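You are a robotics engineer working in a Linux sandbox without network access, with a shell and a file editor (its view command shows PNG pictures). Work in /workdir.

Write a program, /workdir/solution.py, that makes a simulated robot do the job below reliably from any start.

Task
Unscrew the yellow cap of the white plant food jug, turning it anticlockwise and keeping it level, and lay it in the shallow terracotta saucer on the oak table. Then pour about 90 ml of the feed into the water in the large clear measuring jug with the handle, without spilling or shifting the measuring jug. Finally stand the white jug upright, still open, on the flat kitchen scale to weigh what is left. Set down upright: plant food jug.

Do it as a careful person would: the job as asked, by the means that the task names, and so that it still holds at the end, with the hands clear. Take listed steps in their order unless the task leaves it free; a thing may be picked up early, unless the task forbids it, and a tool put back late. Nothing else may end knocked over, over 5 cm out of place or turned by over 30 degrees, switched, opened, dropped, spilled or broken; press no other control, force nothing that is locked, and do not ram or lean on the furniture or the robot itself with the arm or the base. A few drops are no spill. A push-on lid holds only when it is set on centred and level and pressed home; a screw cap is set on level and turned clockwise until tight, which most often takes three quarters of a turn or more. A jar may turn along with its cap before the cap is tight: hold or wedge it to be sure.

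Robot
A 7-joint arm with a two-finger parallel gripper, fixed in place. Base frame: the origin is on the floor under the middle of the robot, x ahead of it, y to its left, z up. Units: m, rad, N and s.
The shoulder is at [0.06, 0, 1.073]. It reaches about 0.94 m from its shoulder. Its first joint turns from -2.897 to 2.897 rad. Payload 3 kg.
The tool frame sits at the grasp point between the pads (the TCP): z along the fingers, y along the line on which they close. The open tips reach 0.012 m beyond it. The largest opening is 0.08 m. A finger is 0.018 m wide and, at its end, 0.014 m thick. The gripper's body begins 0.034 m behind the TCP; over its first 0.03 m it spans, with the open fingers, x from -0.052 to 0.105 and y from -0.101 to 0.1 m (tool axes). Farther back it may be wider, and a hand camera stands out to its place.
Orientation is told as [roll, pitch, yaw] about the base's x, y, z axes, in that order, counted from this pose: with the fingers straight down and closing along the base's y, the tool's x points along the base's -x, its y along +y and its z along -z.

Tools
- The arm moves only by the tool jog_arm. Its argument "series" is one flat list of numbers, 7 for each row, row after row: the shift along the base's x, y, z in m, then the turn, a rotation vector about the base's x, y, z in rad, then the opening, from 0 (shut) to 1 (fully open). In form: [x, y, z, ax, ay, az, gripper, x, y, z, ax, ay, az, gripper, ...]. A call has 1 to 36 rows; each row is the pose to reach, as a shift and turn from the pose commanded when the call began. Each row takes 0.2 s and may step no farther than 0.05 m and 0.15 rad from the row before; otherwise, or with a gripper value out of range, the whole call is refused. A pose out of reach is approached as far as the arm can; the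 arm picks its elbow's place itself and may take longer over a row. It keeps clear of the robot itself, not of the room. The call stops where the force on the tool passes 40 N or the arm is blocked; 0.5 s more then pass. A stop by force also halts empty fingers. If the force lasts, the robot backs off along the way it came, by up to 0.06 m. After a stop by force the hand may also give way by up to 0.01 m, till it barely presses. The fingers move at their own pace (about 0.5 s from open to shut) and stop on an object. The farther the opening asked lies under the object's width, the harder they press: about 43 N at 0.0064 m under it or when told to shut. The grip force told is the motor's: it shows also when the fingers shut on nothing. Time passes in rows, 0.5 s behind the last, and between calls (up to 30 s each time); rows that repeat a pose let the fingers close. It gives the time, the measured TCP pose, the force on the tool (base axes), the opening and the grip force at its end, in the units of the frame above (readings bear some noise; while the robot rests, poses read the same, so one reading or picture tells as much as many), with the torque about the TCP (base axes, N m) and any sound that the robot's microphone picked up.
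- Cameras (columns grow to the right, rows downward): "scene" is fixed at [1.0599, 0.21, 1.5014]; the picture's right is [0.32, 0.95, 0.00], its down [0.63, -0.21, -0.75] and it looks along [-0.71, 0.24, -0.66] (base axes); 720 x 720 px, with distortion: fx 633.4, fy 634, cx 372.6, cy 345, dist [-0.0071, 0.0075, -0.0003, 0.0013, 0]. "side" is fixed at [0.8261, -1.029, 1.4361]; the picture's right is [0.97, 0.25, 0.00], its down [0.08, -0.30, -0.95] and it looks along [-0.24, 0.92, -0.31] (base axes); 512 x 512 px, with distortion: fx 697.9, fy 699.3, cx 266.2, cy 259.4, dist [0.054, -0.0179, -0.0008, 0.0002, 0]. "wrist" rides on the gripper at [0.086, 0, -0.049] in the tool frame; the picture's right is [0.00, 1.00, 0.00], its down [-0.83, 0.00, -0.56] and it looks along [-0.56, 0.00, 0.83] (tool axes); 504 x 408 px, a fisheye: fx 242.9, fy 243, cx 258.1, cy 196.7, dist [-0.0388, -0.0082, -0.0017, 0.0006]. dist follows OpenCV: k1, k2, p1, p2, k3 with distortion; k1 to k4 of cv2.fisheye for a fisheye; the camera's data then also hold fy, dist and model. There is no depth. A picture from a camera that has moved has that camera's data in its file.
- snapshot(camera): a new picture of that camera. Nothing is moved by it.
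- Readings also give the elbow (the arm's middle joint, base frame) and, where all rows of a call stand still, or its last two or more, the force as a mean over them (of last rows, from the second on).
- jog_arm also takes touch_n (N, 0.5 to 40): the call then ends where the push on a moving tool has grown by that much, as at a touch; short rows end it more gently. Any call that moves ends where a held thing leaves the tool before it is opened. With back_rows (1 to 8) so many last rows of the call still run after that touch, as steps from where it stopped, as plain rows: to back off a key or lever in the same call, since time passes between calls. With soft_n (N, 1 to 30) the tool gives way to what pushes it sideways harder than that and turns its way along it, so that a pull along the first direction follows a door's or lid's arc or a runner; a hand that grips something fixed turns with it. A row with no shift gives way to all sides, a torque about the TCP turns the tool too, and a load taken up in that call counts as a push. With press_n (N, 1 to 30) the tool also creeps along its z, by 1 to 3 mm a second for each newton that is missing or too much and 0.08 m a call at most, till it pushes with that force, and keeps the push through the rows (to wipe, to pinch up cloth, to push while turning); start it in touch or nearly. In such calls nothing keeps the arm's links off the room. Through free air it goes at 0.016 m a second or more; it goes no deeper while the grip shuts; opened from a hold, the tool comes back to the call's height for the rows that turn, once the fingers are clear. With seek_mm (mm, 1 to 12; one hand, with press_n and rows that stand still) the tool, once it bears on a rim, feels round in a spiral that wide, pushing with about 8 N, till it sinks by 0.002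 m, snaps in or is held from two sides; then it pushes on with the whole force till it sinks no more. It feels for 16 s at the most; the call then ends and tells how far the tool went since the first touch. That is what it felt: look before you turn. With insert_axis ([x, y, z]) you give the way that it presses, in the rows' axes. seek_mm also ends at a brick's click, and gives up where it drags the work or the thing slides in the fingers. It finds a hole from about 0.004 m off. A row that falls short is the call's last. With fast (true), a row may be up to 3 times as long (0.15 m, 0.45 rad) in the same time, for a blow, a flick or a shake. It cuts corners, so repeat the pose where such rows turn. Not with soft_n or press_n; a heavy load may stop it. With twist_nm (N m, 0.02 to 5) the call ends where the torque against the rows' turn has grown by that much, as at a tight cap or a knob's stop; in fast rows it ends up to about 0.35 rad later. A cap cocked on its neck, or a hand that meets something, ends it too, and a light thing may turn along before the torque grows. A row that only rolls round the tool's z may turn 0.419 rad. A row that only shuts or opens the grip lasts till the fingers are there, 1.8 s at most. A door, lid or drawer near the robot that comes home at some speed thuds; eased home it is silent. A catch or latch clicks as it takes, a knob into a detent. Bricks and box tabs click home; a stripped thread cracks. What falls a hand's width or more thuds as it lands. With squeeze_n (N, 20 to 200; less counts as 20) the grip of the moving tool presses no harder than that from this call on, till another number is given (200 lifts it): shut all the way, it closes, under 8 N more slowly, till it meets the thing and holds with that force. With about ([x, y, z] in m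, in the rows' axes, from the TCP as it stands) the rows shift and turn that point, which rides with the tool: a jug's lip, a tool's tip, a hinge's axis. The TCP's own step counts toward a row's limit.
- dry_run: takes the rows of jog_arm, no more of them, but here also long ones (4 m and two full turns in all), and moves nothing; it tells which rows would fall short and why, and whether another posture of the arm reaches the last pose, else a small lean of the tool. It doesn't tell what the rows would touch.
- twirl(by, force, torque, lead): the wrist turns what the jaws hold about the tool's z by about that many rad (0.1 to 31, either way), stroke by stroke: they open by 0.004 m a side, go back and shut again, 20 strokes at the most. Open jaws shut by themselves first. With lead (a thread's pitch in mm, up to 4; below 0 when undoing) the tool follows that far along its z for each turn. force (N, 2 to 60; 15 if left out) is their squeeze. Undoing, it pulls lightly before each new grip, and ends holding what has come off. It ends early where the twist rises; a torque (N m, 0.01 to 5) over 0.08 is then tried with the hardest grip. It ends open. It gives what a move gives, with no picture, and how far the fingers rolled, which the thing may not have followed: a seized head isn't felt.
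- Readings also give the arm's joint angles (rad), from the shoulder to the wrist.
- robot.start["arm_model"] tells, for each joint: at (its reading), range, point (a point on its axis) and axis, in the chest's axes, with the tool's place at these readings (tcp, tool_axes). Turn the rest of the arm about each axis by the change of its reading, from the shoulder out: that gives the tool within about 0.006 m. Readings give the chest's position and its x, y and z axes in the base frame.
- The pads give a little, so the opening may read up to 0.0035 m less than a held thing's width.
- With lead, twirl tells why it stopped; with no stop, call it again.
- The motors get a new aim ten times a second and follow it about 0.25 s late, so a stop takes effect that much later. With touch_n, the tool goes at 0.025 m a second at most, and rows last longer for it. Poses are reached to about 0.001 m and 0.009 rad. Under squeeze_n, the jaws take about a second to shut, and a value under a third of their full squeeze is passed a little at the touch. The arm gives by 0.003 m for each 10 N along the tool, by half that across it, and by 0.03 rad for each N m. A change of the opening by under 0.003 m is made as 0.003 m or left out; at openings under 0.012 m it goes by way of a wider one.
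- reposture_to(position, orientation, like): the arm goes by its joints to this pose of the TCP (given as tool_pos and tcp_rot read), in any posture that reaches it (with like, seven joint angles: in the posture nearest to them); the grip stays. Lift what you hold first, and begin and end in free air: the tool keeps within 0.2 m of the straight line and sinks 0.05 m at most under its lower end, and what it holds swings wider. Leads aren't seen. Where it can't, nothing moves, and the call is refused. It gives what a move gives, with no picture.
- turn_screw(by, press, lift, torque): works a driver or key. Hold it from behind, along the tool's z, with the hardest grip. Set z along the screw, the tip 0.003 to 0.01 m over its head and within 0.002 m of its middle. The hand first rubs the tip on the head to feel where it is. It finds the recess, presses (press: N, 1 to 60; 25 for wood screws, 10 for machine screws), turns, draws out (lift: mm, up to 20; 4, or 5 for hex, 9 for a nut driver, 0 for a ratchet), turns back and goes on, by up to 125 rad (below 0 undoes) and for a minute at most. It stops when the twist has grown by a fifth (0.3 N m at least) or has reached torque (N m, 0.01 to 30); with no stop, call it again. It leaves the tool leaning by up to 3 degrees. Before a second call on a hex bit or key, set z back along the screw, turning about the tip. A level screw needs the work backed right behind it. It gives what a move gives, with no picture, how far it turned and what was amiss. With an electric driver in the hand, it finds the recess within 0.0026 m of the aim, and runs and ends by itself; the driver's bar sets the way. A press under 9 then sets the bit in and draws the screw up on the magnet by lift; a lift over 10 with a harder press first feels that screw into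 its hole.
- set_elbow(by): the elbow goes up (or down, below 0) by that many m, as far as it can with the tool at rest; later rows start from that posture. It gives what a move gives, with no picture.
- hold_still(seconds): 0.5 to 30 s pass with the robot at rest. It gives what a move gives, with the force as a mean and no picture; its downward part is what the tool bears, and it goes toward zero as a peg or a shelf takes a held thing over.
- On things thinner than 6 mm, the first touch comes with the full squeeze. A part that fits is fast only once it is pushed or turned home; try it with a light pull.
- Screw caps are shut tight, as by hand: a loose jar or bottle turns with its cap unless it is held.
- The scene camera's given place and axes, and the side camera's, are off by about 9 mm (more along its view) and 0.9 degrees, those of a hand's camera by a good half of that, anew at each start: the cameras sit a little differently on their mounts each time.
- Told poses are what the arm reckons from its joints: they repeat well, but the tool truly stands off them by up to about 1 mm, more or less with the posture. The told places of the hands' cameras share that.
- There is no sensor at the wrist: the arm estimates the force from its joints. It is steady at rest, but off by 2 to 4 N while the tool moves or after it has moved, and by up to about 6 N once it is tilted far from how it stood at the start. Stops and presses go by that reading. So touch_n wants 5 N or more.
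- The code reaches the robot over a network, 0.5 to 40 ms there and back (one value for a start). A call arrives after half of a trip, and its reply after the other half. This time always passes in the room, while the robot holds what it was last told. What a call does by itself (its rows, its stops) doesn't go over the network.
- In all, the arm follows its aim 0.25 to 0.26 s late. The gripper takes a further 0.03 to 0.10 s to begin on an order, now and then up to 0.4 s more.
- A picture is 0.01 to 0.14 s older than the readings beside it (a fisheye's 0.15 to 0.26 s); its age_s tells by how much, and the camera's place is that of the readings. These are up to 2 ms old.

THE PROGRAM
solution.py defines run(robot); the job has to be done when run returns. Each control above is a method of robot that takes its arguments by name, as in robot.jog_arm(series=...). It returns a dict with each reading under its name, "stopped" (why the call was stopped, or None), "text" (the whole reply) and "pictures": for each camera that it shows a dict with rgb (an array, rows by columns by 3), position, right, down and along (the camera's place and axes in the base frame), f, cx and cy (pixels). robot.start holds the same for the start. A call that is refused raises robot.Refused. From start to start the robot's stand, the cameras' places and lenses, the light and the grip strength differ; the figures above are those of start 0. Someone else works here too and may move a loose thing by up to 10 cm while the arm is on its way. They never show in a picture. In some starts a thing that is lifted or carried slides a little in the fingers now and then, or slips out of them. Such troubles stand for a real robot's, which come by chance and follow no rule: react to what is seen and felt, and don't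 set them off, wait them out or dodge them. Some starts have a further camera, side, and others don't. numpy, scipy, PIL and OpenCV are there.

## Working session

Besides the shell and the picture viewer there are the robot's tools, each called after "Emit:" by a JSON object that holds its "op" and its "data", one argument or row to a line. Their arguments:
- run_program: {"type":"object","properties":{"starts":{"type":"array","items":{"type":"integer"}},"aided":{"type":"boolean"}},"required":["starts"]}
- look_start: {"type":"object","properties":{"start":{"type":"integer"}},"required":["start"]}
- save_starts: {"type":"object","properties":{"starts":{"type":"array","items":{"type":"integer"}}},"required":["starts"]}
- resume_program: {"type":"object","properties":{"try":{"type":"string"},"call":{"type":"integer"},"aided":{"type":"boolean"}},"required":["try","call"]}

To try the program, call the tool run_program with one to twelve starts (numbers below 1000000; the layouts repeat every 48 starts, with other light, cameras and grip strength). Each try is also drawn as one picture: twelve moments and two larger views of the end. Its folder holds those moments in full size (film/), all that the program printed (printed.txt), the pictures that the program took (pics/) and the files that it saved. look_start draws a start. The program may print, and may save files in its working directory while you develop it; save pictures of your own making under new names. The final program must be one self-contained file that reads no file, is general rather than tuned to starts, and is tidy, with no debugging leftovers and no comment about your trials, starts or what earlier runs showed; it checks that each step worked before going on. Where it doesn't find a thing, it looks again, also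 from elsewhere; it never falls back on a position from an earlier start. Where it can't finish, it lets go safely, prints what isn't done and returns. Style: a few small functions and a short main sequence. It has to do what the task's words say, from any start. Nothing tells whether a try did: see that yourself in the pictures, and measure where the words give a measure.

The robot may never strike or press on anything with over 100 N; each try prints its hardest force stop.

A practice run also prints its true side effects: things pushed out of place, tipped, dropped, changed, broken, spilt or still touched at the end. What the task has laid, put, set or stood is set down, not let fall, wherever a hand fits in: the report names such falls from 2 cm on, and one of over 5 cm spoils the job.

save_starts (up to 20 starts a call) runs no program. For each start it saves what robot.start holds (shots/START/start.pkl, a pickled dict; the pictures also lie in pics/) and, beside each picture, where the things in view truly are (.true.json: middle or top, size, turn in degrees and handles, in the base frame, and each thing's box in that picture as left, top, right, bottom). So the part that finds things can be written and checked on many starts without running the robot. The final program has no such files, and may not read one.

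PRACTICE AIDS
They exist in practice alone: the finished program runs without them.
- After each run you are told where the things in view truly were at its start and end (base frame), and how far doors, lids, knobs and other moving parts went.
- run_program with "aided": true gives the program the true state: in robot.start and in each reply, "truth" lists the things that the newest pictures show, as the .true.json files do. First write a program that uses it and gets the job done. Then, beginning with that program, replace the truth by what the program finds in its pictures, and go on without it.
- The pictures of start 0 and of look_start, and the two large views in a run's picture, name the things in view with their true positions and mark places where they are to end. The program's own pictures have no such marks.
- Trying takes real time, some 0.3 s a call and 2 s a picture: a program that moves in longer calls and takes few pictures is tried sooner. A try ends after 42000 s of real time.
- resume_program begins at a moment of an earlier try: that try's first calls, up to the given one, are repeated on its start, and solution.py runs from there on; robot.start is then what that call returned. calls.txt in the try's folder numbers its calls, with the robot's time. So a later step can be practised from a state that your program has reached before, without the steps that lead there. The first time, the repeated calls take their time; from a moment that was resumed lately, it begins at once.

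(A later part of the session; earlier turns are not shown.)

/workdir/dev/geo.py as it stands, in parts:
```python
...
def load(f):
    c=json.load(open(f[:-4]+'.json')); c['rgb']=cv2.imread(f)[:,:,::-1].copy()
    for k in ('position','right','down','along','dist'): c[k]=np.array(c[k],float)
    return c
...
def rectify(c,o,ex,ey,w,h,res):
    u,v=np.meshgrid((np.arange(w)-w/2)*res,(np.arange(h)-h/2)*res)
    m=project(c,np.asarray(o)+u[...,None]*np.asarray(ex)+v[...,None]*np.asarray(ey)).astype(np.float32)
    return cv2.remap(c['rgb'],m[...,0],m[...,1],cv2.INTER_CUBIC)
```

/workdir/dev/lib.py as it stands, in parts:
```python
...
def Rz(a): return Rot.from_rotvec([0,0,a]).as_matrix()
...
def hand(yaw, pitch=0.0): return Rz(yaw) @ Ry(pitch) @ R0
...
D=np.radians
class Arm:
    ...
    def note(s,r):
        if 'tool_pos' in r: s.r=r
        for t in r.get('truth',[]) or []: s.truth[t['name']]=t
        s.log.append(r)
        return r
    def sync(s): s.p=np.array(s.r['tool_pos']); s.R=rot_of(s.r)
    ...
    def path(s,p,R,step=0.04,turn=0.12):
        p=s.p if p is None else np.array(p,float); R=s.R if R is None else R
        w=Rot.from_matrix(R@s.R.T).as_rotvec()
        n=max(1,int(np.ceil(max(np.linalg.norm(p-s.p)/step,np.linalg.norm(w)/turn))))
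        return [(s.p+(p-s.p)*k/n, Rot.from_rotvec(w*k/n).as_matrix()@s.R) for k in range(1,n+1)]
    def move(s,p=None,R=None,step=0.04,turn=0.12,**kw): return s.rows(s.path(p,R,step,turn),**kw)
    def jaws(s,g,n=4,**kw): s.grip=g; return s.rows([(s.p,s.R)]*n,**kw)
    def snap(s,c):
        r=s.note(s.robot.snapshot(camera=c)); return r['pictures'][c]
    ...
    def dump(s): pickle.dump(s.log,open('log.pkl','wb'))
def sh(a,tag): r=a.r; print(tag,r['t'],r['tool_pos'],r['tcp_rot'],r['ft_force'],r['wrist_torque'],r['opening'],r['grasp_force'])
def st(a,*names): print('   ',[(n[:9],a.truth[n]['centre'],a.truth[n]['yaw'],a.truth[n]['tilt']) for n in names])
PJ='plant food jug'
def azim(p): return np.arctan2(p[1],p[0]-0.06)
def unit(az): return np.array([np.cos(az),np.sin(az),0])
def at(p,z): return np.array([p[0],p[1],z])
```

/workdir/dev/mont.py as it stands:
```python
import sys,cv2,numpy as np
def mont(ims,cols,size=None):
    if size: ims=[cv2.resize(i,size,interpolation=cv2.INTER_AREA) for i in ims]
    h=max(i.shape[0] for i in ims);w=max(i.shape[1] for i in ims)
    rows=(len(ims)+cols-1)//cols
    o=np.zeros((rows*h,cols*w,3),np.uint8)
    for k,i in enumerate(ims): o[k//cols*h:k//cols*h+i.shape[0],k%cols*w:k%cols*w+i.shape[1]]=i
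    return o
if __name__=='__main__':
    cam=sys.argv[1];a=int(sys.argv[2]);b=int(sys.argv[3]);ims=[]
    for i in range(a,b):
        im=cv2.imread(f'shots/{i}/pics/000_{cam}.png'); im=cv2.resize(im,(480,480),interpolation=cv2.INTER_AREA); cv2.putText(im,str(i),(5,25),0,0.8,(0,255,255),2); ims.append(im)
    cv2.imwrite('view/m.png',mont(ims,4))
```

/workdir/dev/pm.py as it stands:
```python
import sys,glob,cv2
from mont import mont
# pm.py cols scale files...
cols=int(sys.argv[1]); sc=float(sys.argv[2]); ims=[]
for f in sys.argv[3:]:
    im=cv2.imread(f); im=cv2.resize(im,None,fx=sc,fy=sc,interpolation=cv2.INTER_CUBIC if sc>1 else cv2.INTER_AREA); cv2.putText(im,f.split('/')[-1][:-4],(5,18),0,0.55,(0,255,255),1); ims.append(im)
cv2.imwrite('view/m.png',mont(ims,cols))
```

Emit:
{"op": "run_program", "data": {
  "starts": [0,3],
  "aided": true
}}

```text
start 0: the program ran to its end; ended at 101 s after 32 calls; force stops 2, the hardest at 48 N; side effects: none; picture: runs/009_start0/film.png
truly, at the start (base frame, m): plant food jug middle [0.46, 0.531, 0.845], turned -45.0 degrees; measuring jug middle [0.235, 0.743, 0.792], turned 85.0 degrees; kitchen scale pan top [0.663, 0.38, 0.738], turned -45.0 degrees; lid middle [0.46, 0.531, 0.931], turned -45.0 degrees
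truly, at the end (base frame, m): plant food jug middle [0.526, 0.629, 0.813], turned -27.0 degrees; measuring jug middle [0.235, 0.743, 0.792], turned 85.0 degrees; kitchen scale pan top [0.663, 0.38, 0.738], turned -45.0 degrees; lid middle [0.526, 0.629, 0.899], turned -27.0 degrees; right work glove middle [0.477, 0.544, 0.744], turned -40.0 degrees; left work glove middle [0.443, 0.519, 0.728], turned -45.0 degrees; wooden dibber middle [0.569, 0.665, 0.726], turned -38.0 degrees; plant saucer middle [0.594, 0.735, 0.734], turned -45.0 degrees; kitchen scale middle [0.651, 0.368, 0.729], turned -45.0 degrees; teaspoon middle [0.509, 0.806, 0.727], turned 40.0 degrees; kitchen scale tare button middle [0.629, 0.268, 0.739], slid to -0.0 (shut 0.0, open 0.002); leaf cutting middle [0.46, 0.833, 0.723], turned 52.0 degrees; leaf cutting middle [0.409, 0.834, 0.723], turned -28.0 degrees
truly, parts that move: kitchen scale tare button slides from 0 (shut) to 2 (open) mm: -0 at the start, -0 to -0 on the way, -0 at the end
ked; the commanded pose now lies on the row's line, as far along as the tool got
set 15.8 [0.7645, 0.1997, 0.9017] [0.0, 0.0, -1.506] [-0.2, -1.0, -19.9] [0.01, 0.04, 0.12] 0.0464 42.6
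    [('lid', [0.765, 0.2, 0.9], -164.0, 0), ('plant foo', [0.765, 0.2, 0.813], -164.0, 0)]
pressed 18.7 [0.7649, 0.1998, 0.9015] [0.004, 0.002, -1.506] [-7.0, -1.7, 11.7] [-0.1, 0.38, 0.1] 0.0464 42.5
turn 21.0 [0.7668, 0.2003, 0.9013] [0.009, 0.002, -1.253] [-0.1, 3.0, 10.7] [-0.17, 0.38, -0.04] 0.0464 42.2
    [('lid', [0.767, 0.2, 0.899], -149.0, 0), ('plant foo', [0.767, 0.2, 0.813], -149.0, 0)]
turn 23.3 [0.7675, 0.1999, 0.9013] [0.008, 0.0, -0.995] [0.7, -1.4, 12.1] [0.21, 0.5, -0.21] 0.0464 42.8
    [('lid', [0.767, 0.2, 0.899], -134.0, 0), ('plant foo', [0.767, 0.2, 0.813], -134.0, 0)]
turn 25.6 [0.7675, 0.2004, 0.9013] [0.01, -0.002, -0.733] [0.4, 1.4, 13.7] [-0.09, 0.28, -0.41] 0.0464 43.2
    [('lid', [0.767, 0.2, 0.899], -119.0, 0), ('plant foo', [0.767, 0.2, 0.813], -120.0, 0)]
eased 28.5 [0.764, 0.199, 0.9016] [0.002, 0.0, -0.725] [0.4, -0.5, -16.5] [-0.01, -0.09, -0.15] 0.0464 42.0
 rolled: -12.008
strokes: 5
    [('lid', [0.762, 0.198, 0.899], -152.0, 0), ('plant foo', [0.762, 0.198, 0.813], -152.0, 0)]
up 87.9 [0.7619, 0.1997, 0.9572] [0.0, 0.0, 1.857] [0.1, -0.6, -19.2] [0.05, 0.06, -0.03] 0.046 42.7
STOPPED stopped in row 6: the force on the tool passed its limit at 47 N (the readings are from after the stop); the commanded pose is now the measured one
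over 93.9 [0.5419, 0.6458, 0.9074] [0.019, 0.433, -2.178] [5.1, 4.4, -12.7] [0.2, -0.35, 0.03] 0.0472 43.3
STOPPED stopped in row 4: the force on the tool passed its limit at 48 N (the readings are from after the stop); the commanded pose is now the measured one
over 95.2 [0.5474, 0.6729, 0.9028] [0.04, 0.454, -2.173] [-1.7, -1.4, -9.2] [-0.16, -0.13, -0.12] 0.047 42.7
    [('lid', [0.547, 0.671, 0.901], -27.0, 15)]
STOPPED stopped in row 3: the force on the tool changed by as much as was asked; the commanded pose now lies on the row's line, as far along as the tool got
down 96.2 [0.5477, 0.6718, 0.9026] [0.035, 0.454, -2.174] [-1.2, -0.5, -9.8] [-0.13, 0.04, -0.13] 0.047 42.6
    [('lid', [0.547, 0.67, 0.901], -27.0, 15), ('plant sau', [0.594, 0.735, 0.734], -45.0, 0)]
    [('lid', [0.526, 0.629, 0.899], -27.0, 0), ('plant sau', [0.594, 0.735, 0.734], -45.0, 0)]
    [('lid', [0.526, 0.629, 0.899], -27.0, 0), ('plant sau', [0.594, 0.735, 0.734], -45.0, 0)]
[0.037, 0.319, 0.927, 2.014, -0.527, 0.522, -2.815]

start 3: the program ran to its end; ended at 100 s after 32 calls; force stops 2, the hardest at 58 N; side effects: plant food tipped; picture: runs/009_start3/film.png
truly, at the start (base frame, m): plant food jug middle [0.424, 0.566, 0.845], turned -45.0 degrees; measuring jug middle [0.199, 0.778, 0.792], turned 85.0 degrees; kitchen scale pan top [0.628, 0.416, 0.738], turned -45.0 degrees; lid middle [0.424, 0.566, 0.931], turned -45.0 degrees; kitchen scale tare button middle [0.593, 0.303, 0.739], slid to -0.0 (shut 0.0, open 0.002); right work glove middle [0.442, 0.582, 0.744], turned -38.0 degrees; left work glove middle [0.407, 0.555, 0.728], turned -45.0 degrees
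truly, at the end (base frame, m): plant food jug middle [0.457, 0.559, 0.779], turned -28.0 degrees; measuring jug middle [0.199, 0.778, 0.792], turned 85.0 degrees; kitchen scale pan top [0.628, 0.416, 0.738], turned -45.0 degrees; lid middle [0.42, 0.482, 0.793], turned -28.0 degrees; right work glove middle [0.408, 0.54, 0.749], turned -62.0 degrees; left work glove middle [0.37, 0.522, 0.728], turned -56.0 degrees; wooden dibber middle [0.507, 0.674, 0.726], turned -43.0 degrees; plant saucer middle [0.559, 0.772, 0.734], turned -45.0 degrees; kitchen scale middle [0.615, 0.403, 0.729], turned -45.0 degrees; teaspoon middle [0.474, 0.841, 0.727], turned 40.0 degrees; kitchen scale tare button middle [0.593, 0.303, 0.739], slid to -0.0 (shut 0.0, open 0.002); leaf cutting middle [0.425, 0.869, 0.723], turned 52.0 degrees; leaf cutting middle [0.374, 0.869, 0.723], turned -28.0 degrees
truly, parts that move: kitchen scale tare button slides from 0 (shut) to 2 (open) mm: -0 at the start, -0 to -0 on the way, -0 at the end
se now lies on the row's line, as far along as the tool got
set 15.4 [0.7287, 0.2338, 0.9014] [-0.002, 0.002, -1.37] [-1.0, 0.2, -16.7] [-0.23, 0.13, 0.01] 0.0471 41.9
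    [('lid', [0.729, 0.234, 0.9], -160.0, 0), ('plant foo', [0.729, 0.234, 0.814], -160.0, 0)]
pressed 18.4 [0.7296, 0.234, 0.9008] [0.003, 0.003, -1.37] [-8.1, -1.7, 13.2] [-0.16, 0.23, -0.03] 0.0471 41.7
turn 20.7 [0.7315, 0.2351, 0.901] [0.007, 0.002, -1.121] [0.4, 0.2, 11.3] [-0.06, 0.28, -0.54] 0.0471 42.0
    [('lid', [0.732, 0.235, 0.899], -146.0, 0), ('plant foo', [0.732, 0.235, 0.813], -146.0, 0)]
turn 23.1 [0.7314, 0.2353, 0.901] [0.009, 0.0, -0.859] [-1.1, 1.0, 13.6] [-0.06, 0.24, -0.39] 0.0471 41.5
    [('lid', [0.732, 0.236, 0.899], -131.0, 0), ('plant foo', [0.732, 0.236, 0.813], -131.0, 0)]
turn 25.4 [0.7317, 0.2349, 0.901] [0.011, -0.004, -0.595] [0.7, 1.1, 12.7] [-0.11, 0.35, -0.49] 0.0471 41.7
    [('lid', [0.732, 0.235, 0.899], -116.0, 0), ('plant foo', [0.732, 0.235, 0.813], -116.0, 0)]
eased 28.4 [0.7283, 0.2336, 0.9014] [0.002, 0.002, -0.585] [-0.4, 0.9, -15.5] [-0.38, -0.03, -0.04] 0.0471 41.4
 rolled: -12.008
strokes: 5
    [('lid', [0.728, 0.233, 0.899], -148.0, 0), ('plant foo', [0.728, 0.233, 0.813], -148.0, 0)]
up 86.6 [0.7275, 0.2331, 0.955] [0.009, -0.011, 1.988] [-1.1, -1.1, -19.8] [0.2, 0.18, -0.4] 0.0462 41.8
STOPPED stopped in row 6: the force on the tool passed its limit at 47 N (the readings are from after the stop); the commanded pose is now the measured one
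over 92.6 [0.4943, 0.669, 0.9198] [-0.002, 0.412, -2.148] [1.0, -0.8, -12.7] [-0.02, -0.76, 0.06] 0.0467 41.9
STOPPED stopped in row 4: the force on the tool passed its limit at 58 N (the readings are from after the stop); the commanded pose is now the measured one
over 93.9 [0.5044, 0.6918, 0.915] [0.0, 0.44, -2.152] [1.0, 0.8, -15.4] [0.25, -0.23, -0.16] 0.0469 42.3
    [('lid', [0.505, 0.693, 0.91], -25.0, 8)]
STOPPED stopped in row 3: the force on the tool changed by as much as was asked; the commanded pose now lies on the row's line, as far along as the tool got
down 95.0 [0.5033, 0.692, 0.9149] [0.003, 0.442, -2.15] [-0.9, -1.1, -14.6] [0.37, 0.0, -0.22] 0.0469 41.8
    [('lid', [0.505, 0.694, 0.91], -25.0, 8), ('plant sau', [0.559, 0.772, 0.734], -45.0, 0)]
    [('lid', [0.42, 0.485, 0.798], -28.0, 78), ('plant sau', [0.559, 0.772, 0.734], -45.0, 0)]
    [('lid', [0.42, 0.482, 0.794], -28.0, 80), ('plant sau', [0.559, 0.772, 0.734], -45.0, 0)]
[0.119, 0.36, 0.932, 1.969, -0.539, 0.562, -2.775]
```

```bash
cd /workdir; head -8 runs/009_start0/printed.txt; head -8 runs/009_start3/printed.txt; head -14 runs/009_start0/calls.txt
```

```text
down 4.6 [0.4604, 0.5313, 0.9332] [-0.004, -0.002, 0.576] [1.3, 0.4, -1.5] [0.03, 0.21, 0.06] 0.08 0.1
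lift 7.4 [0.4596, 0.5313, 0.9505] [-0.004, -0.002, 0.576] [0.5, 0.1, -21.1] [0.08, 0.11, -0.02] 0.0466 42.7
    [('lid', [0.459, 0.531, 0.949], -45.0, 0), ('plant foo', [0.46, 0.53, 0.863], -45.0, 0)]
carried 12.9 [0.7636, 0.1991, 0.9503] [0.004, 0.002, -1.506] [-1.9, 1.1, -19.6] [-0.18, -0.06, 0.03] 0.0464 42.6
    [('lid', [0.764, 0.199, 0.949], -164.0, 0), ('plant foo', [0.764, 0.2, 0.862], -164.0, 0)]
STOPPED stopped in row 4: the force on the tool changed by as much as was asked; the commanded pose now lies on the row's line, as far along as the tool got
set 15.8 [0.7645, 0.1997, 0.9017] [0.0, 0.0, -1.506] [-0.2, -1.0, -19.9] [0.01, 0.04, 0.12] 0.0464 42.6
    [('lid', [0.765, 0.2, 0.9], -164.0, 0), ('plant foo', [0.765, 0.2, 0.813], -164.0, 0)]
down 4.7 [0.4246, 0.5657, 0.9325] [-0.002, 0.002, 0.644] [-1.0, 0.9, -0.5] [-0.2, -0.19, -0.03] 0.08 0.1
lift 7.5 [0.4237, 0.5659, 0.9504] [-0.002, 0.002, 0.644] [0.2, -0.4, -16.9] [-0.06, 0.19, -0.15] 0.0471 42.1
    [('lid', [0.424, 0.566, 0.949], -45.0, 0), ('plant foo', [0.424, 0.566, 0.863], -45.0, 0)]
carried 12.3 [0.7281, 0.2342, 0.9497] [-0.002, 0.002, -1.374] [-0.1, 1.1, -18.5] [-0.27, 0.05, -0.12] 0.0471 42.1
    [('lid', [0.728, 0.234, 0.948], -161.0, 0), ('plant foo', [0.728, 0.235, 0.862], -161.0, 0)]
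STOPPED stopped in row 5: the force on the tool changed by as much as was asked; the commanded pose now lies on the row's line, as far along as the tool got
set 15.4 [0.7287, 0.2338, 0.9014] [-0.002, 0.002, -1.37] [-1.0, 0.2, -16.7] [-0.23, 0.13, 0.01] 0.0471 41.9
    [('lid', [0.729, 0.234, 0.9], -160.0, 0), ('plant foo', [0.729, 0.234, 0.814], -160.0, 0)]
1 2.1 s jog_arm
2 2.2 s snapshot
3 3.3 s jog_arm
4 4.6 s jog_arm
5 6.1 s jog_arm
6 7.4 s jog_arm
7 7.4 s snapshot
8 12.9 s jog_arm
9 14.3 s jog_arm
10 15.8 s jog_arm
11 18.7 s jog_arm
12 21.0 s jog_arm
13 23.3 s jog_arm
14 25.6 s jog_arm
```

```bash
cd /workdir; cat > dev/e7.py <<'E'
def run(robot):
    a=Arm(robot); a.grip=0.0; sh(a,'s')
    a.move(a.p+[0,0,-0.006],step=0.002); sh(a,'unload'); st(a,'lid',PJ)
    a.jaws(0.8); sh(a,'open'); a.sync(); st(a,'lid',PJ)
    a.jaws(0.0); sh(a,'shut')
    r=a.jaws(0.0,n=12,press_n=30); sh(a,'pressed')
    for k in range(1,4):
        r=a.move(None,Rz(D(15))@a.R,turn=0.03,press_n=30); sh(a,'turn'); st(a,'lid',PJ)
    r=a.jaws(0.0,n=12,press_n=2); sh(a,'eased')
    a.jaws(1.0); sh(a,'open'); a.sync(); st(a,'lid',PJ)
    a.move(a.p+[0,0,0.08],step=0.02); sh(a,'up')
    t=a.truth[PJ]; H=np.array(t['handles'][0]); yh=D(t['yaw']); az=azim(H)
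    print(t)
    a.move(None,hand(az+np.pi/2)); a.move(None,hand(yh))
    for th in (70,):
        R=hand(yh,D(th))
        a.move(H-0.12*R[:,2]+[0,0,0.08],R); a.move(H-0.10*R[:,2]); a.snap('wrist'); print(a.r['joint angles'])
        a.grip=0.6
        a.move(H-0.05*R[:,2],step=0.02); a.snap('wrist')
        a.move(H,step=0.01); a.snap('wrist'); sh(a,'at'); st(a,PJ)
        a.jaws(0.0); a.snap('wrist'); sh(a,'shut'); st(a,PJ); a.snap('side')
        for k in range(4):
            a.move(a.p+[0,0,0.008],step=0.004); sh(a,'lift'); st(a,PJ)
        a.note(robot.hold_still(seconds=5)); sh(a,'hold'); st(a,PJ);a.snap('wrist'); a.snap('side')
    a.dump()
E
cat dev/lib.py dev/e7.py > solution.py
```

```text
(no output)
```

Emit:
{"op": "resume_program", "data": {
  "try": "009_start0",
  "call": 10,
  "aided": true
}}

```text
start 0: the program ran to its end; ended at 66 s after 29 calls; force stops 0; side effects: plant food/cap is still touched; picture: runs/010_start0/film.png
truly, at the start (base frame, m): plant food jug middle [0.46, 0.531, 0.845], turned -45.0 degrees; measuring jug middle [0.235, 0.743, 0.792], turned 85.0 degrees; kitchen scale pan top [0.663, 0.38, 0.738], turned -45.0 degrees; lid middle [0.46, 0.531, 0.931], turned -45.0 degrees
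truly, at the end (base frame, m): plant food jug middle [0.774, 0.219, 0.813], turned -120.0 degrees; measuring jug middle [0.235, 0.743, 0.792], turned 85.0 degrees; kitchen scale pan top [0.663, 0.38, 0.738], turned -45.0 degrees; lid middle [0.774, 0.219, 0.899], turned -120.0 degrees; kitchen scale tare button middle [0.629, 0.268, 0.739], slid to -0.0 (shut 0.0, open 0.002); kitchen scale middle [0.651, 0.368, 0.729], turned -45.0 degrees; magnifying glass middle [0.976, 0.332, 0.729], turned 47.0 degrees; plastic plant pot middle [1.092, 0.442, 0.762], turned -45.0 degrees
truly, parts that move: kitchen scale tare button slides from 0 (shut) to 2 (open) mm: -0 at the start, -0 to -0 on the way, -0 at the end
0.13] 0.0464 42.9
turn 27.3 [0.7665, 0.2, 0.9003] [0.005, 0.002, -1.271] [-3.1, 1.3, 30.7] [-0.35, 0.69, -0.55] 0.0464 42.7
    [('lid', [0.767, 0.2, 0.899], -150.0, 0), ('plant foo', [0.767, 0.2, 0.813], -150.0, 0)]
turn 29.6 [0.7673, 0.2003, 0.9002] [0.007, -0.004, -1.002] [-0.5, -1.2, 28.2] [-0.15, 0.62, -0.68] 0.0464 43.4
    [('lid', [0.767, 0.201, 0.899], -135.0, 0), ('plant foo', [0.767, 0.201, 0.813], -135.0, 0)]
turn 31.9 [0.7675, 0.2001, 0.9001] [0.007, -0.007, -0.743] [-2.2, 0.2, 29.0] [-0.39, 0.4, -0.54] 0.0464 42.9
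    [('lid', [0.767, 0.2, 0.899], -120.0, 0), ('plant foo', [0.767, 0.2, 0.813], -120.0, 0)]
eased 34.8 [0.766, 0.2005, 0.9002] [0.007, -0.005, -0.726] [4.1, 1.7, 2.0] [-0.14, -0.01, -0.07] 0.0464 42.9
open 37.2 [0.7665, 0.2008, 0.9001] [0.003, -0.005, -0.726] [0.0, -0.4, -2.3] [-0.07, 0.09, 0.01] 0.0796 0.0
    [('lid', [0.766, 0.201, 0.899], -119.0, 0), ('plant foo', [0.766, 0.201, 0.813], -119.0, 0)]
up 38.5 [0.7638, 0.1988, 0.976] [0.0, 0.002, -0.717] [-0.4, -0.7, -2.1] [0.13, -0.01, 0.05] 0.0796 0.1
{'name': 'plant food jug', 'centre': [0.766, 0.201, 0.813], 'size': [0.119, 0.083, 0.187], 'yaw': -119.0, 'tilt': 0, 'foot_top_z': [0.72, 0.907], 'handles': [[0.745, 0.162, 0.827]]}
[-1.248, 1.726, 1.407, 2.0, -1.379, 0.597, -3.646]
at 54.9 [0.7537, 0.1862, 0.8692] [0.005, 0.944, -2.093] [-0.9, -0.4, 0.8] [-0.1, -0.04, -0.16] 0.0482 0.0
    [('plant foo', [0.772, 0.212, 0.813], -119.0, 0)]
shut 56.4 [0.7536, 0.1842, 0.8707] [0.009, 0.953, -2.089] [-2.4, -2.7, 3.0] [-0.08, -0.17, -0.36] 0.0172 43.4
    [('plant foo', [0.772, 0.215, 0.813], -120.0, 0)]
STOPPED stopped in row 3: the held thing left the tool; the commanded pose is now the measured one
lift 57.4 [0.754, 0.1864, 0.8769] [0.009, 0.946, -2.084] [-2.7, 0.2, -1.0] [0.07, -0.23, -0.38] 0.0 27.5
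    [('plant foo', [0.774, 0.219, 0.813], -120.0, 0)]
lift 58.5 [0.7543, 0.1864, 0.8853] [0.009, 0.946, -2.086] [-1.8, 2.9, -1.4] [0.02, -0.05, -0.49] 0.0 27.8
    [('plant foo', [0.774, 0.219, 0.813], -120.0, 0)]
lift 59.6 [0.7538, 0.1859, 0.8932] [0.009, 0.944, -2.087] [-3.1, -3.0, -2.4] [0.27, -0.03, -0.34] 0.0 28.1
    [('plant foo', [0.774, 0.219, 0.813], -120.0, 0)]
lift 60.8 [0.7535, 0.186, 0.9015] [0.009, 0.944, -2.086] [-4.3, -1.4, -1.2] [0.11, -0.04, -0.45] 0.0 27.8
    [('plant foo', [0.774, 0.219, 0.813], -120.0, 0)]
hold 66.3 [0.7539, 0.1856, 0.9014] [0.008, 0.946, -2.086] [-2.7, -1.0, -0.3] [0.02, 0.04, -0.46] 0.0 28.2
    [('plant foo', [0.774, 0.219, 0.813], -120.0, 0)]
```

```bash
cd /workdir; cat > dev/e8.py <<'E'
def run(robot):
    a=Arm(robot)
    J=np.array(a.truth[PJ]['centre'])
    a.move(at(J,1.1),hand(D(-45)))
    for th,dz,dep in ((60,0,0),(45,0,0.003),(80,0,0.003),(60,0.015,0.003)):
        t=a.truth[PJ]; H=np.array(t['handles'][0])+[0,0,dz]; yh=D(t['yaw'])
        R=hand(yh,D(th)); H=H+dep*R[:,2]; a.grip=0.6
        a.move(H-0.08*R[:,2]+[0,0,0.1],R); a.move(H-0.08*R[:,2]); a.snap('wrist'); print('==',th,dz,dep,a.r['joint angles'])
        a.move(H,step=0.01); a.snap('wrist'); sh(a,'at')
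        a.jaws(0.0); sh(a,'shut'); a.snap('side')
        for k in range(2):
            a.move(a.p+[0,0,0.012],step=0.004); sh(a,'lift'); st(a,PJ)
        a.note(robot.hold_still(seconds=5)); st(a,PJ);a.snap('wrist'); a.snap('side')
        a.move(H,step=0.004); a.jaws(0.6); st(a,PJ)
        a.move(H-0.08*R[:,2],step=0.02)
    a.dump()
E
cat dev/lib.py dev/e8.py > solution.py
```

```text
(no output)
```

Emit:
{"op": "run_program", "data": {
  "starts": [4],
  "aided": true
}}

```text
start 4: the program ran to its end; ended at 86 s after 61 calls; force stops 0; side effects: none; picture: runs/011_start4/film.png
truly, at the start (base frame, m): plant food jug middle [0.353, 0.495, 0.845], turned -45.0 degrees; measuring jug middle [0.128, 0.708, 0.792], turned 85.0 degrees; kitchen scale pan top [0.557, 0.345, 0.738], turned -45.0 degrees; lid middle [0.353, 0.496, 0.931], turned -45.0 degrees
truly, at the end (base frame, m): plant food jug middle [0.456, 0.41, 0.824], turned -44.0 degrees; measuring jug middle [0.128, 0.708, 0.792], turned 85.0 degrees; kitchen scale pan top [0.557, 0.345, 0.738], turned -45.0 degrees; lid middle [0.476, 0.39, 0.905], turned -44.0 degrees; kitchen scale middle [0.545, 0.332, 0.729], turned -45.0 degrees; kitchen scale tare button middle [0.523, 0.232, 0.739], slid to -0.0 (shut 0.0, open 0.002); right work glove middle [0.378, 0.515, 0.756], turned -43.0 degrees; left work glove middle [0.334, 0.487, 0.727], turned -44.0 degrees; wooden dibber middle [0.435, 0.602, 0.726], turned -45.0 degrees; plant saucer middle [0.488, 0.7, 0.734], turned -45.0 degrees
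truly, parts that move: kitchen scale tare button slides from 0 (shut) to 2 (open) mm: -0 at the start, -0 to -0 on the way, -0 at the end
87] [-0.009, 1.037, -0.791] [3.2, 1.6, -17.8] [-0.08, -0.33, 0.3] 0.0237 44.6
    [('plant foo', [0.354, 0.496, 0.849], -47.0, 7)]
lift 12.2 [0.3852, 0.4639, 0.8827] [0.003, 1.044, -0.782] [4.1, 2.5, -17.2] [-0.12, -0.2, 0.41] 0.0237 45.0
    [('plant foo', [0.36, 0.493, 0.856], -48.0, 17)]
    [('plant foo', [0.36, 0.493, 0.856], -48.0, 18)]
    [('plant foo', [0.379, 0.481, 0.848], -45.0, 4)]
== 45 0 0.003 [0.623, 0.391, -0.033, 2.039, 0.899, 1.115, 0.789]
at 28.0 [0.414, 0.4423, 0.85] [0.002, 0.784, -0.78] [3.4, 0.2, 0.1] [0.03, -0.2, 0.16] 0.0477 0.0
shut 29.6 [0.4139, 0.4422, 0.8507] [0.004, 0.784, -0.779] [2.8, 0.0, 1.5] [0.01, -0.13, 0.18] 0.024 44.8
lift 30.9 [0.4123, 0.4431, 0.8569] [-0.002, 0.77, -0.784] [2.0, 1.1, -17.0] [-0.22, -0.41, 0.18] 0.024 44.9
    [('plant foo', [0.382, 0.473, 0.845], -45.0, 0)]
lift 32.2 [0.413, 0.4431, 0.87] [0.0, 0.772, -0.782] [2.1, 0.4, -17.3] [-0.12, -0.26, 0.09] 0.0237 45.0
    [('plant foo', [0.384, 0.472, 0.851], -45.0, 9)]
    [('plant foo', [0.384, 0.472, 0.851], -45.0, 9)]
    [('plant foo', [0.402, 0.456, 0.844], -45.0, 5)]
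== 80 0 0.003 [0.356, 0.794, -0.017, 1.752, 1.127, 1.667, 0.527]
at 49.4 [0.4384, 0.4152, 0.8396] [0.026, 1.396, -0.775] [5.3, 0.1, -1.0] [0.23, -0.42, 0.31] 0.0477 0.1
shut 51.0 [0.4438, 0.4098, 0.844] [0.023, 1.4, -0.787] [9.5, -9.8, 11.2] [0.45, -0.16, 0.16] 0.0237 44.6
lift 52.3 [0.4404, 0.4129, 0.8485] [0.032, 1.384, -0.782] [7.9, -1.3, -10.4] [0.34, -0.65, -0.07] 0.0237 45.2
    [('plant foo', [0.41, 0.446, 0.842], -48.0, 11)]
lift 53.8 [0.4384, 0.4145, 0.8646] [-0.002, 1.386, -0.805] [6.0, -0.5, -10.6] [0.05, -0.52, 0.36] 0.0237 44.6
    [('plant foo', [0.409, 0.446, 0.849], -46.0, 0)]
    [('plant foo', [0.408, 0.446, 0.848], -46.0, 1)]
    [('plant foo', [0.417, 0.444, 0.83], -46.0, 9)]
== 60 0.015 0.003 [0.464, 0.557, -0.052, 1.895, 0.998, 1.393, 0.644]
at 70.2 [0.4459, 0.413, 0.8505] [-0.004, 1.049, -0.803] [5.8, -0.2, -0.6] [0.23, -0.13, 0.35] 0.0477 0.0
shut 71.7 [0.4483, 0.4107, 0.8522] [-0.002, 1.047, -0.803] [7.7, -2.2, 0.7] [0.19, 0.05, 0.41] 0.0237 44.6
lift 73.1 [0.4466, 0.4119, 0.8598] [0.011, 1.042, -0.794] [4.8, -1.1, -7.7] [0.36, -0.39, 0.13] 0.0237 44.5
    [('plant foo', [0.417, 0.443, 0.84], -46.0, 9)]
lift 74.4 [0.4459, 0.4132, 0.8727] [0.0, 1.044, -0.8] [4.0, 0.5, -15.1] [0.29, -0.32, 0.01] 0.0237 45.0
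    [('plant foo', [0.418, 0.442, 0.845], -46.0, 0)]
    [('plant foo', [0.418, 0.442, 0.845], -46.0, 0)]
    [('plant foo', [0.435, 0.427, 0.834], -44.0, 11)]
```

```bash
cd /workdir; d=$(ls -d runs/* | tail -1); head -14 $d/printed.txt; python3 dev/pm.py 4 0.95 $(ls $d/pics/*wrist.png | sed -n '2,4p;8,10p') $(ls $d/pics/*side.png | sed -n '2,3p')
```

```text
== 60 0 0 [0.602, 0.471, -0.047, 2.012, 1.086, 1.304, 0.658]
at 7.9 [0.3854, 0.4639, 0.859] [0.002, 1.042, -0.78] [5.0, 0.4, -0.6] [0.18, -0.2, 0.33] 0.048 0.0
shut 9.4 [0.3854, 0.4637, 0.859] [0.0, 1.042, -0.782] [5.0, 0.5, -0.7] [0.2, -0.18, 0.31] 0.0237 45.3
lift 10.9 [0.3839, 0.4648, 0.8687] [-0.009, 1.037, -0.791] [3.2, 1.6, -17.8] [-0.08, -0.33, 0.3] 0.0237 44.6
    [('plant foo', [0.354, 0.496, 0.849], -47.0, 7)]
lift 12.2 [0.3852, 0.4639, 0.8827] [0.003, 1.044, -0.782] [4.1, 2.5, -17.2] [-0.12, -0.2, 0.41] 0.0237 45.0
    [('plant foo', [0.36, 0.493, 0.856], -48.0, 17)]
    [('plant foo', [0.36, 0.493, 0.856], -48.0, 18)]
    [('plant foo', [0.379, 0.481, 0.848], -45.0, 4)]
== 45 0 0.003 [0.623, 0.391, -0.033, 2.039, 0.899, 1.115, 0.789]
at 28.0 [0.414, 0.4423, 0.85] [0.002, 0.784, -0.78] [3.4, 0.2, 0.1] [0.03, -0.2, 0.16] 0.0477 0.0
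shut 29.6 [0.4139, 0.4422, 0.8507] [0.004, 0.784, -0.779] [2.8, 0.0, 1.5] [0.01, -0.13, 0.18] 0.024 44.8
lift 30.9 [0.4123, 0.4431, 0.8569] [-0.002, 0.77, -0.784] [2.0, 1.1, -17.0] [-0.22, -0.41, 0.18] 0.024 44.9
    [('plant foo', [0.382, 0.473, 0.845], -45.0, 0)]
```

View /workdir/view/m.png

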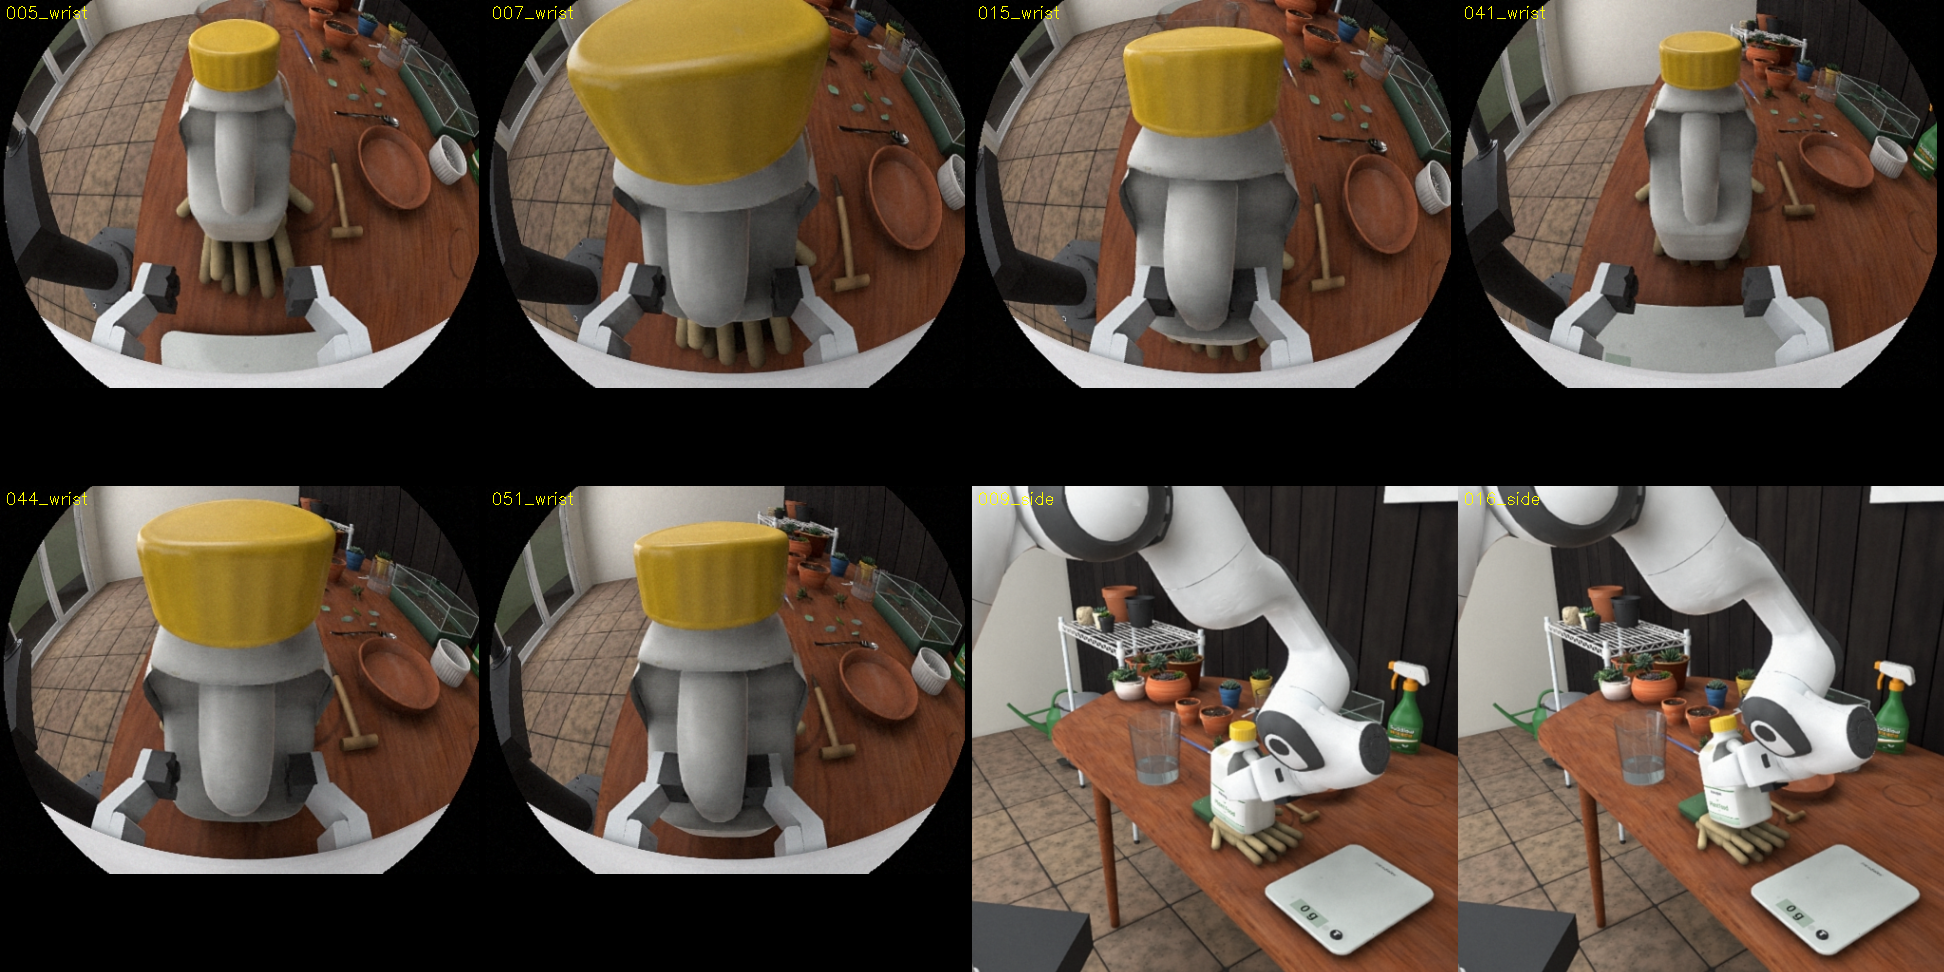

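```bash
cd /workdir; cat > dev/e9.py <<'E'
def run(robot):
    a=Arm(robot)
    J=np.array(a.truth[PJ]['centre'])
    a.move(at(J,1.1),hand(D(100))); a.move(at(J,1.1),hand(D(225)))
    R=hand(D(225),D(110)); 
    a.move(at(J-0.14*unit(D(45)),1.0),hand(D(225),D(80)))
    a.move(at(J-0.14*unit(D(45)),0.83),R); a.snap('wrist'); sh(a,'v1')
    a.move(at(J-0.08*unit(D(45))+0.03*unit(D(-45)),0.80),R); a.snap('wrist'); sh(a,'v2'); print(a.r['joint angles'])
    a.move(at(J-0.16*unit(D(45)),0.80),R); a.snap('wrist')
    a.move(at(J-0.14*unit(D(45)),1.05),hand(D(225),D(80)))
    a.move(at(J,1.05),hand(D(225)));a.move(at(J,1.0))
    a.move(at(J,0.933),step=0.02); a.jaws(0.0); a.move(at(J,0.95),step=0.005); sh(a,'lift')
    S=np.array(a.truth['kitchen scale pan']['top'])
    a.move(at(S,0.95),step=0.03); a.move(at(S,0.915),step=0.005); sh(a,'set'); a.jaws(1.0); a.sync(); a.move(at(S,1.02),step=0.02); a.move(None,hand(D(150))); a.move(at(S-0.03*unit(D(45)),1.0),hand(D(45))); a.snap('wrist'); a.snap('scene')
    a.dump()
E
cat dev/lib.py dev/e9.py > solution.py
```

```text
(no output)
```

Emit:
{"op": "run_program", "data": {
  "starts": [4],
  "aided": true
}}

```text
start 4: the program ran to its end; ended at 40 s after 23 calls; force stops 0; side effects: none; picture: runs/012_start4/film.png
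truly, at the start (base frame, m): plant food jug middle [0.353, 0.495, 0.845], turned -45.0 degrees; measuring jug middle [0.128, 0.708, 0.792], turned 85.0 degrees; kitchen scale pan top [0.557, 0.345, 0.738], turned -45.0 degrees; lid middle [0.353, 0.496, 0.931], turned -45.0 degrees
truly, at the end (base frame, m): plant food jug middle [0.353, 0.495, 0.845], turned -45.0 degrees; measuring jug middle [0.128, 0.708, 0.792], turned 85.0 degrees; kitchen scale pan top [0.557, 0.345, 0.738], turned -45.0 degrees; lid middle [0.353, 0.496, 0.931], turned -45.0 degrees; kitchen scale middle [0.544, 0.333, 0.729], turned -45.0 degrees; kitchen scale tare button middle [0.522, 0.233, 0.739], slid to -0.0 (shut 0.0, open 0.002); right work glove middle [0.371, 0.511, 0.744], turned -38.0 degrees; left work glove middle [0.336, 0.485, 0.728], turned -45.0 degrees; wooden dibber middle [0.435, 0.602, 0.726], turned -45.0 degrees; magnifying glass middle [0.87, 0.297, 0.729], turned 47.0 degrees
truly, parts that move: kitchen scale tare button slides from 0 (shut) to 2 (open) mm: -0 at the start, -0 to -0 on the way, -0 at the end
v1 13.0 [0.2541, 0.3956, 0.8535] [-3.14, 1.293, 0.787] [4.0, 1.5, 1.8] [0.07, 0.33, 0.37] 0.0801 0.0
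v2 13.8 [0.2572, 0.3964, 0.8514] [3.14, 1.295, 0.783] [3.6, 1.9, 1.8] [0.0, 0.32, 0.3] 0.0801 0.0
[1.148, 0.677, 0.208, 2.733, -2.588, 2.135, 0.024]
lift 26.3 [0.3501, 0.5013, 1.0022] [-0.004, -0.07, -2.356] [0.0, 0.5, -0.9] [-0.01, -0.21, -0.05] 0.0 33.1
set 30.6 [0.5549, 0.3512, 0.9668] [-0.004, -0.07, -2.356] [-0.6, 0.7, 2.0] [0.0, -0.1, 0.12] 0.0 33.1
```

```bash
cd /workdir; d=$(ls -d runs/* | tail -1); python3 - $d <<'E'
import sys,glob; sys.path.insert(0,'dev')
from geo import *
from mont import mont
fs=sorted(glob.glob(sys.argv[1]+'/pics/*wrist.png'))[1:]
J=np.array([0.353,0.4955,0.845]);F=np.array([-1,1,0])/2**.5;B=np.array([1,1,0])/2**.5
ims=[]
for f,l in ((fs[0],0),(fs[1],0),(fs[0],-0.0415),(fs[1],-0.0415)):
    c=load(f); print(c['position']-J)
    im=rectify(c,J+l*B,-F,[0,0,-1],640,840,0.00025)[:,:,::-1].copy()
    for k in range(-7,8):
        cv2.line(im,(320+40*k,0),(320+40*k,840),(255,255,0),1) if k%2==0 else 0; cv2.putText(im,str(k*10),(322+40*k,835),0,0.4,(0,0,255),1)
    for k in range(0,20,2):
        y=int(420+ (0.845-0.751)/0.00025-40*k); cv2.line(im,(0,y),(640,y),(255,255,0),1); cv2.putText(im,str(k*10),(2,y-2),0,0.4,(0,0,255),1)
    ims.append(im)
ims=ims[:3]+[cv2.resize(cv2.imread(f),(640,518)) for f in (fs[1],fs[3])]
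cv2.imwrite('view/m.png',mont(ims,3)[:840+518])
E
```

```text
[-0.1495 -0.15    0.0779]
[-0.1464 -0.1491  0.076 ]
[-0.1495 -0.15    0.0779]
[-0.1464 -0.1491  0.076 ]
```

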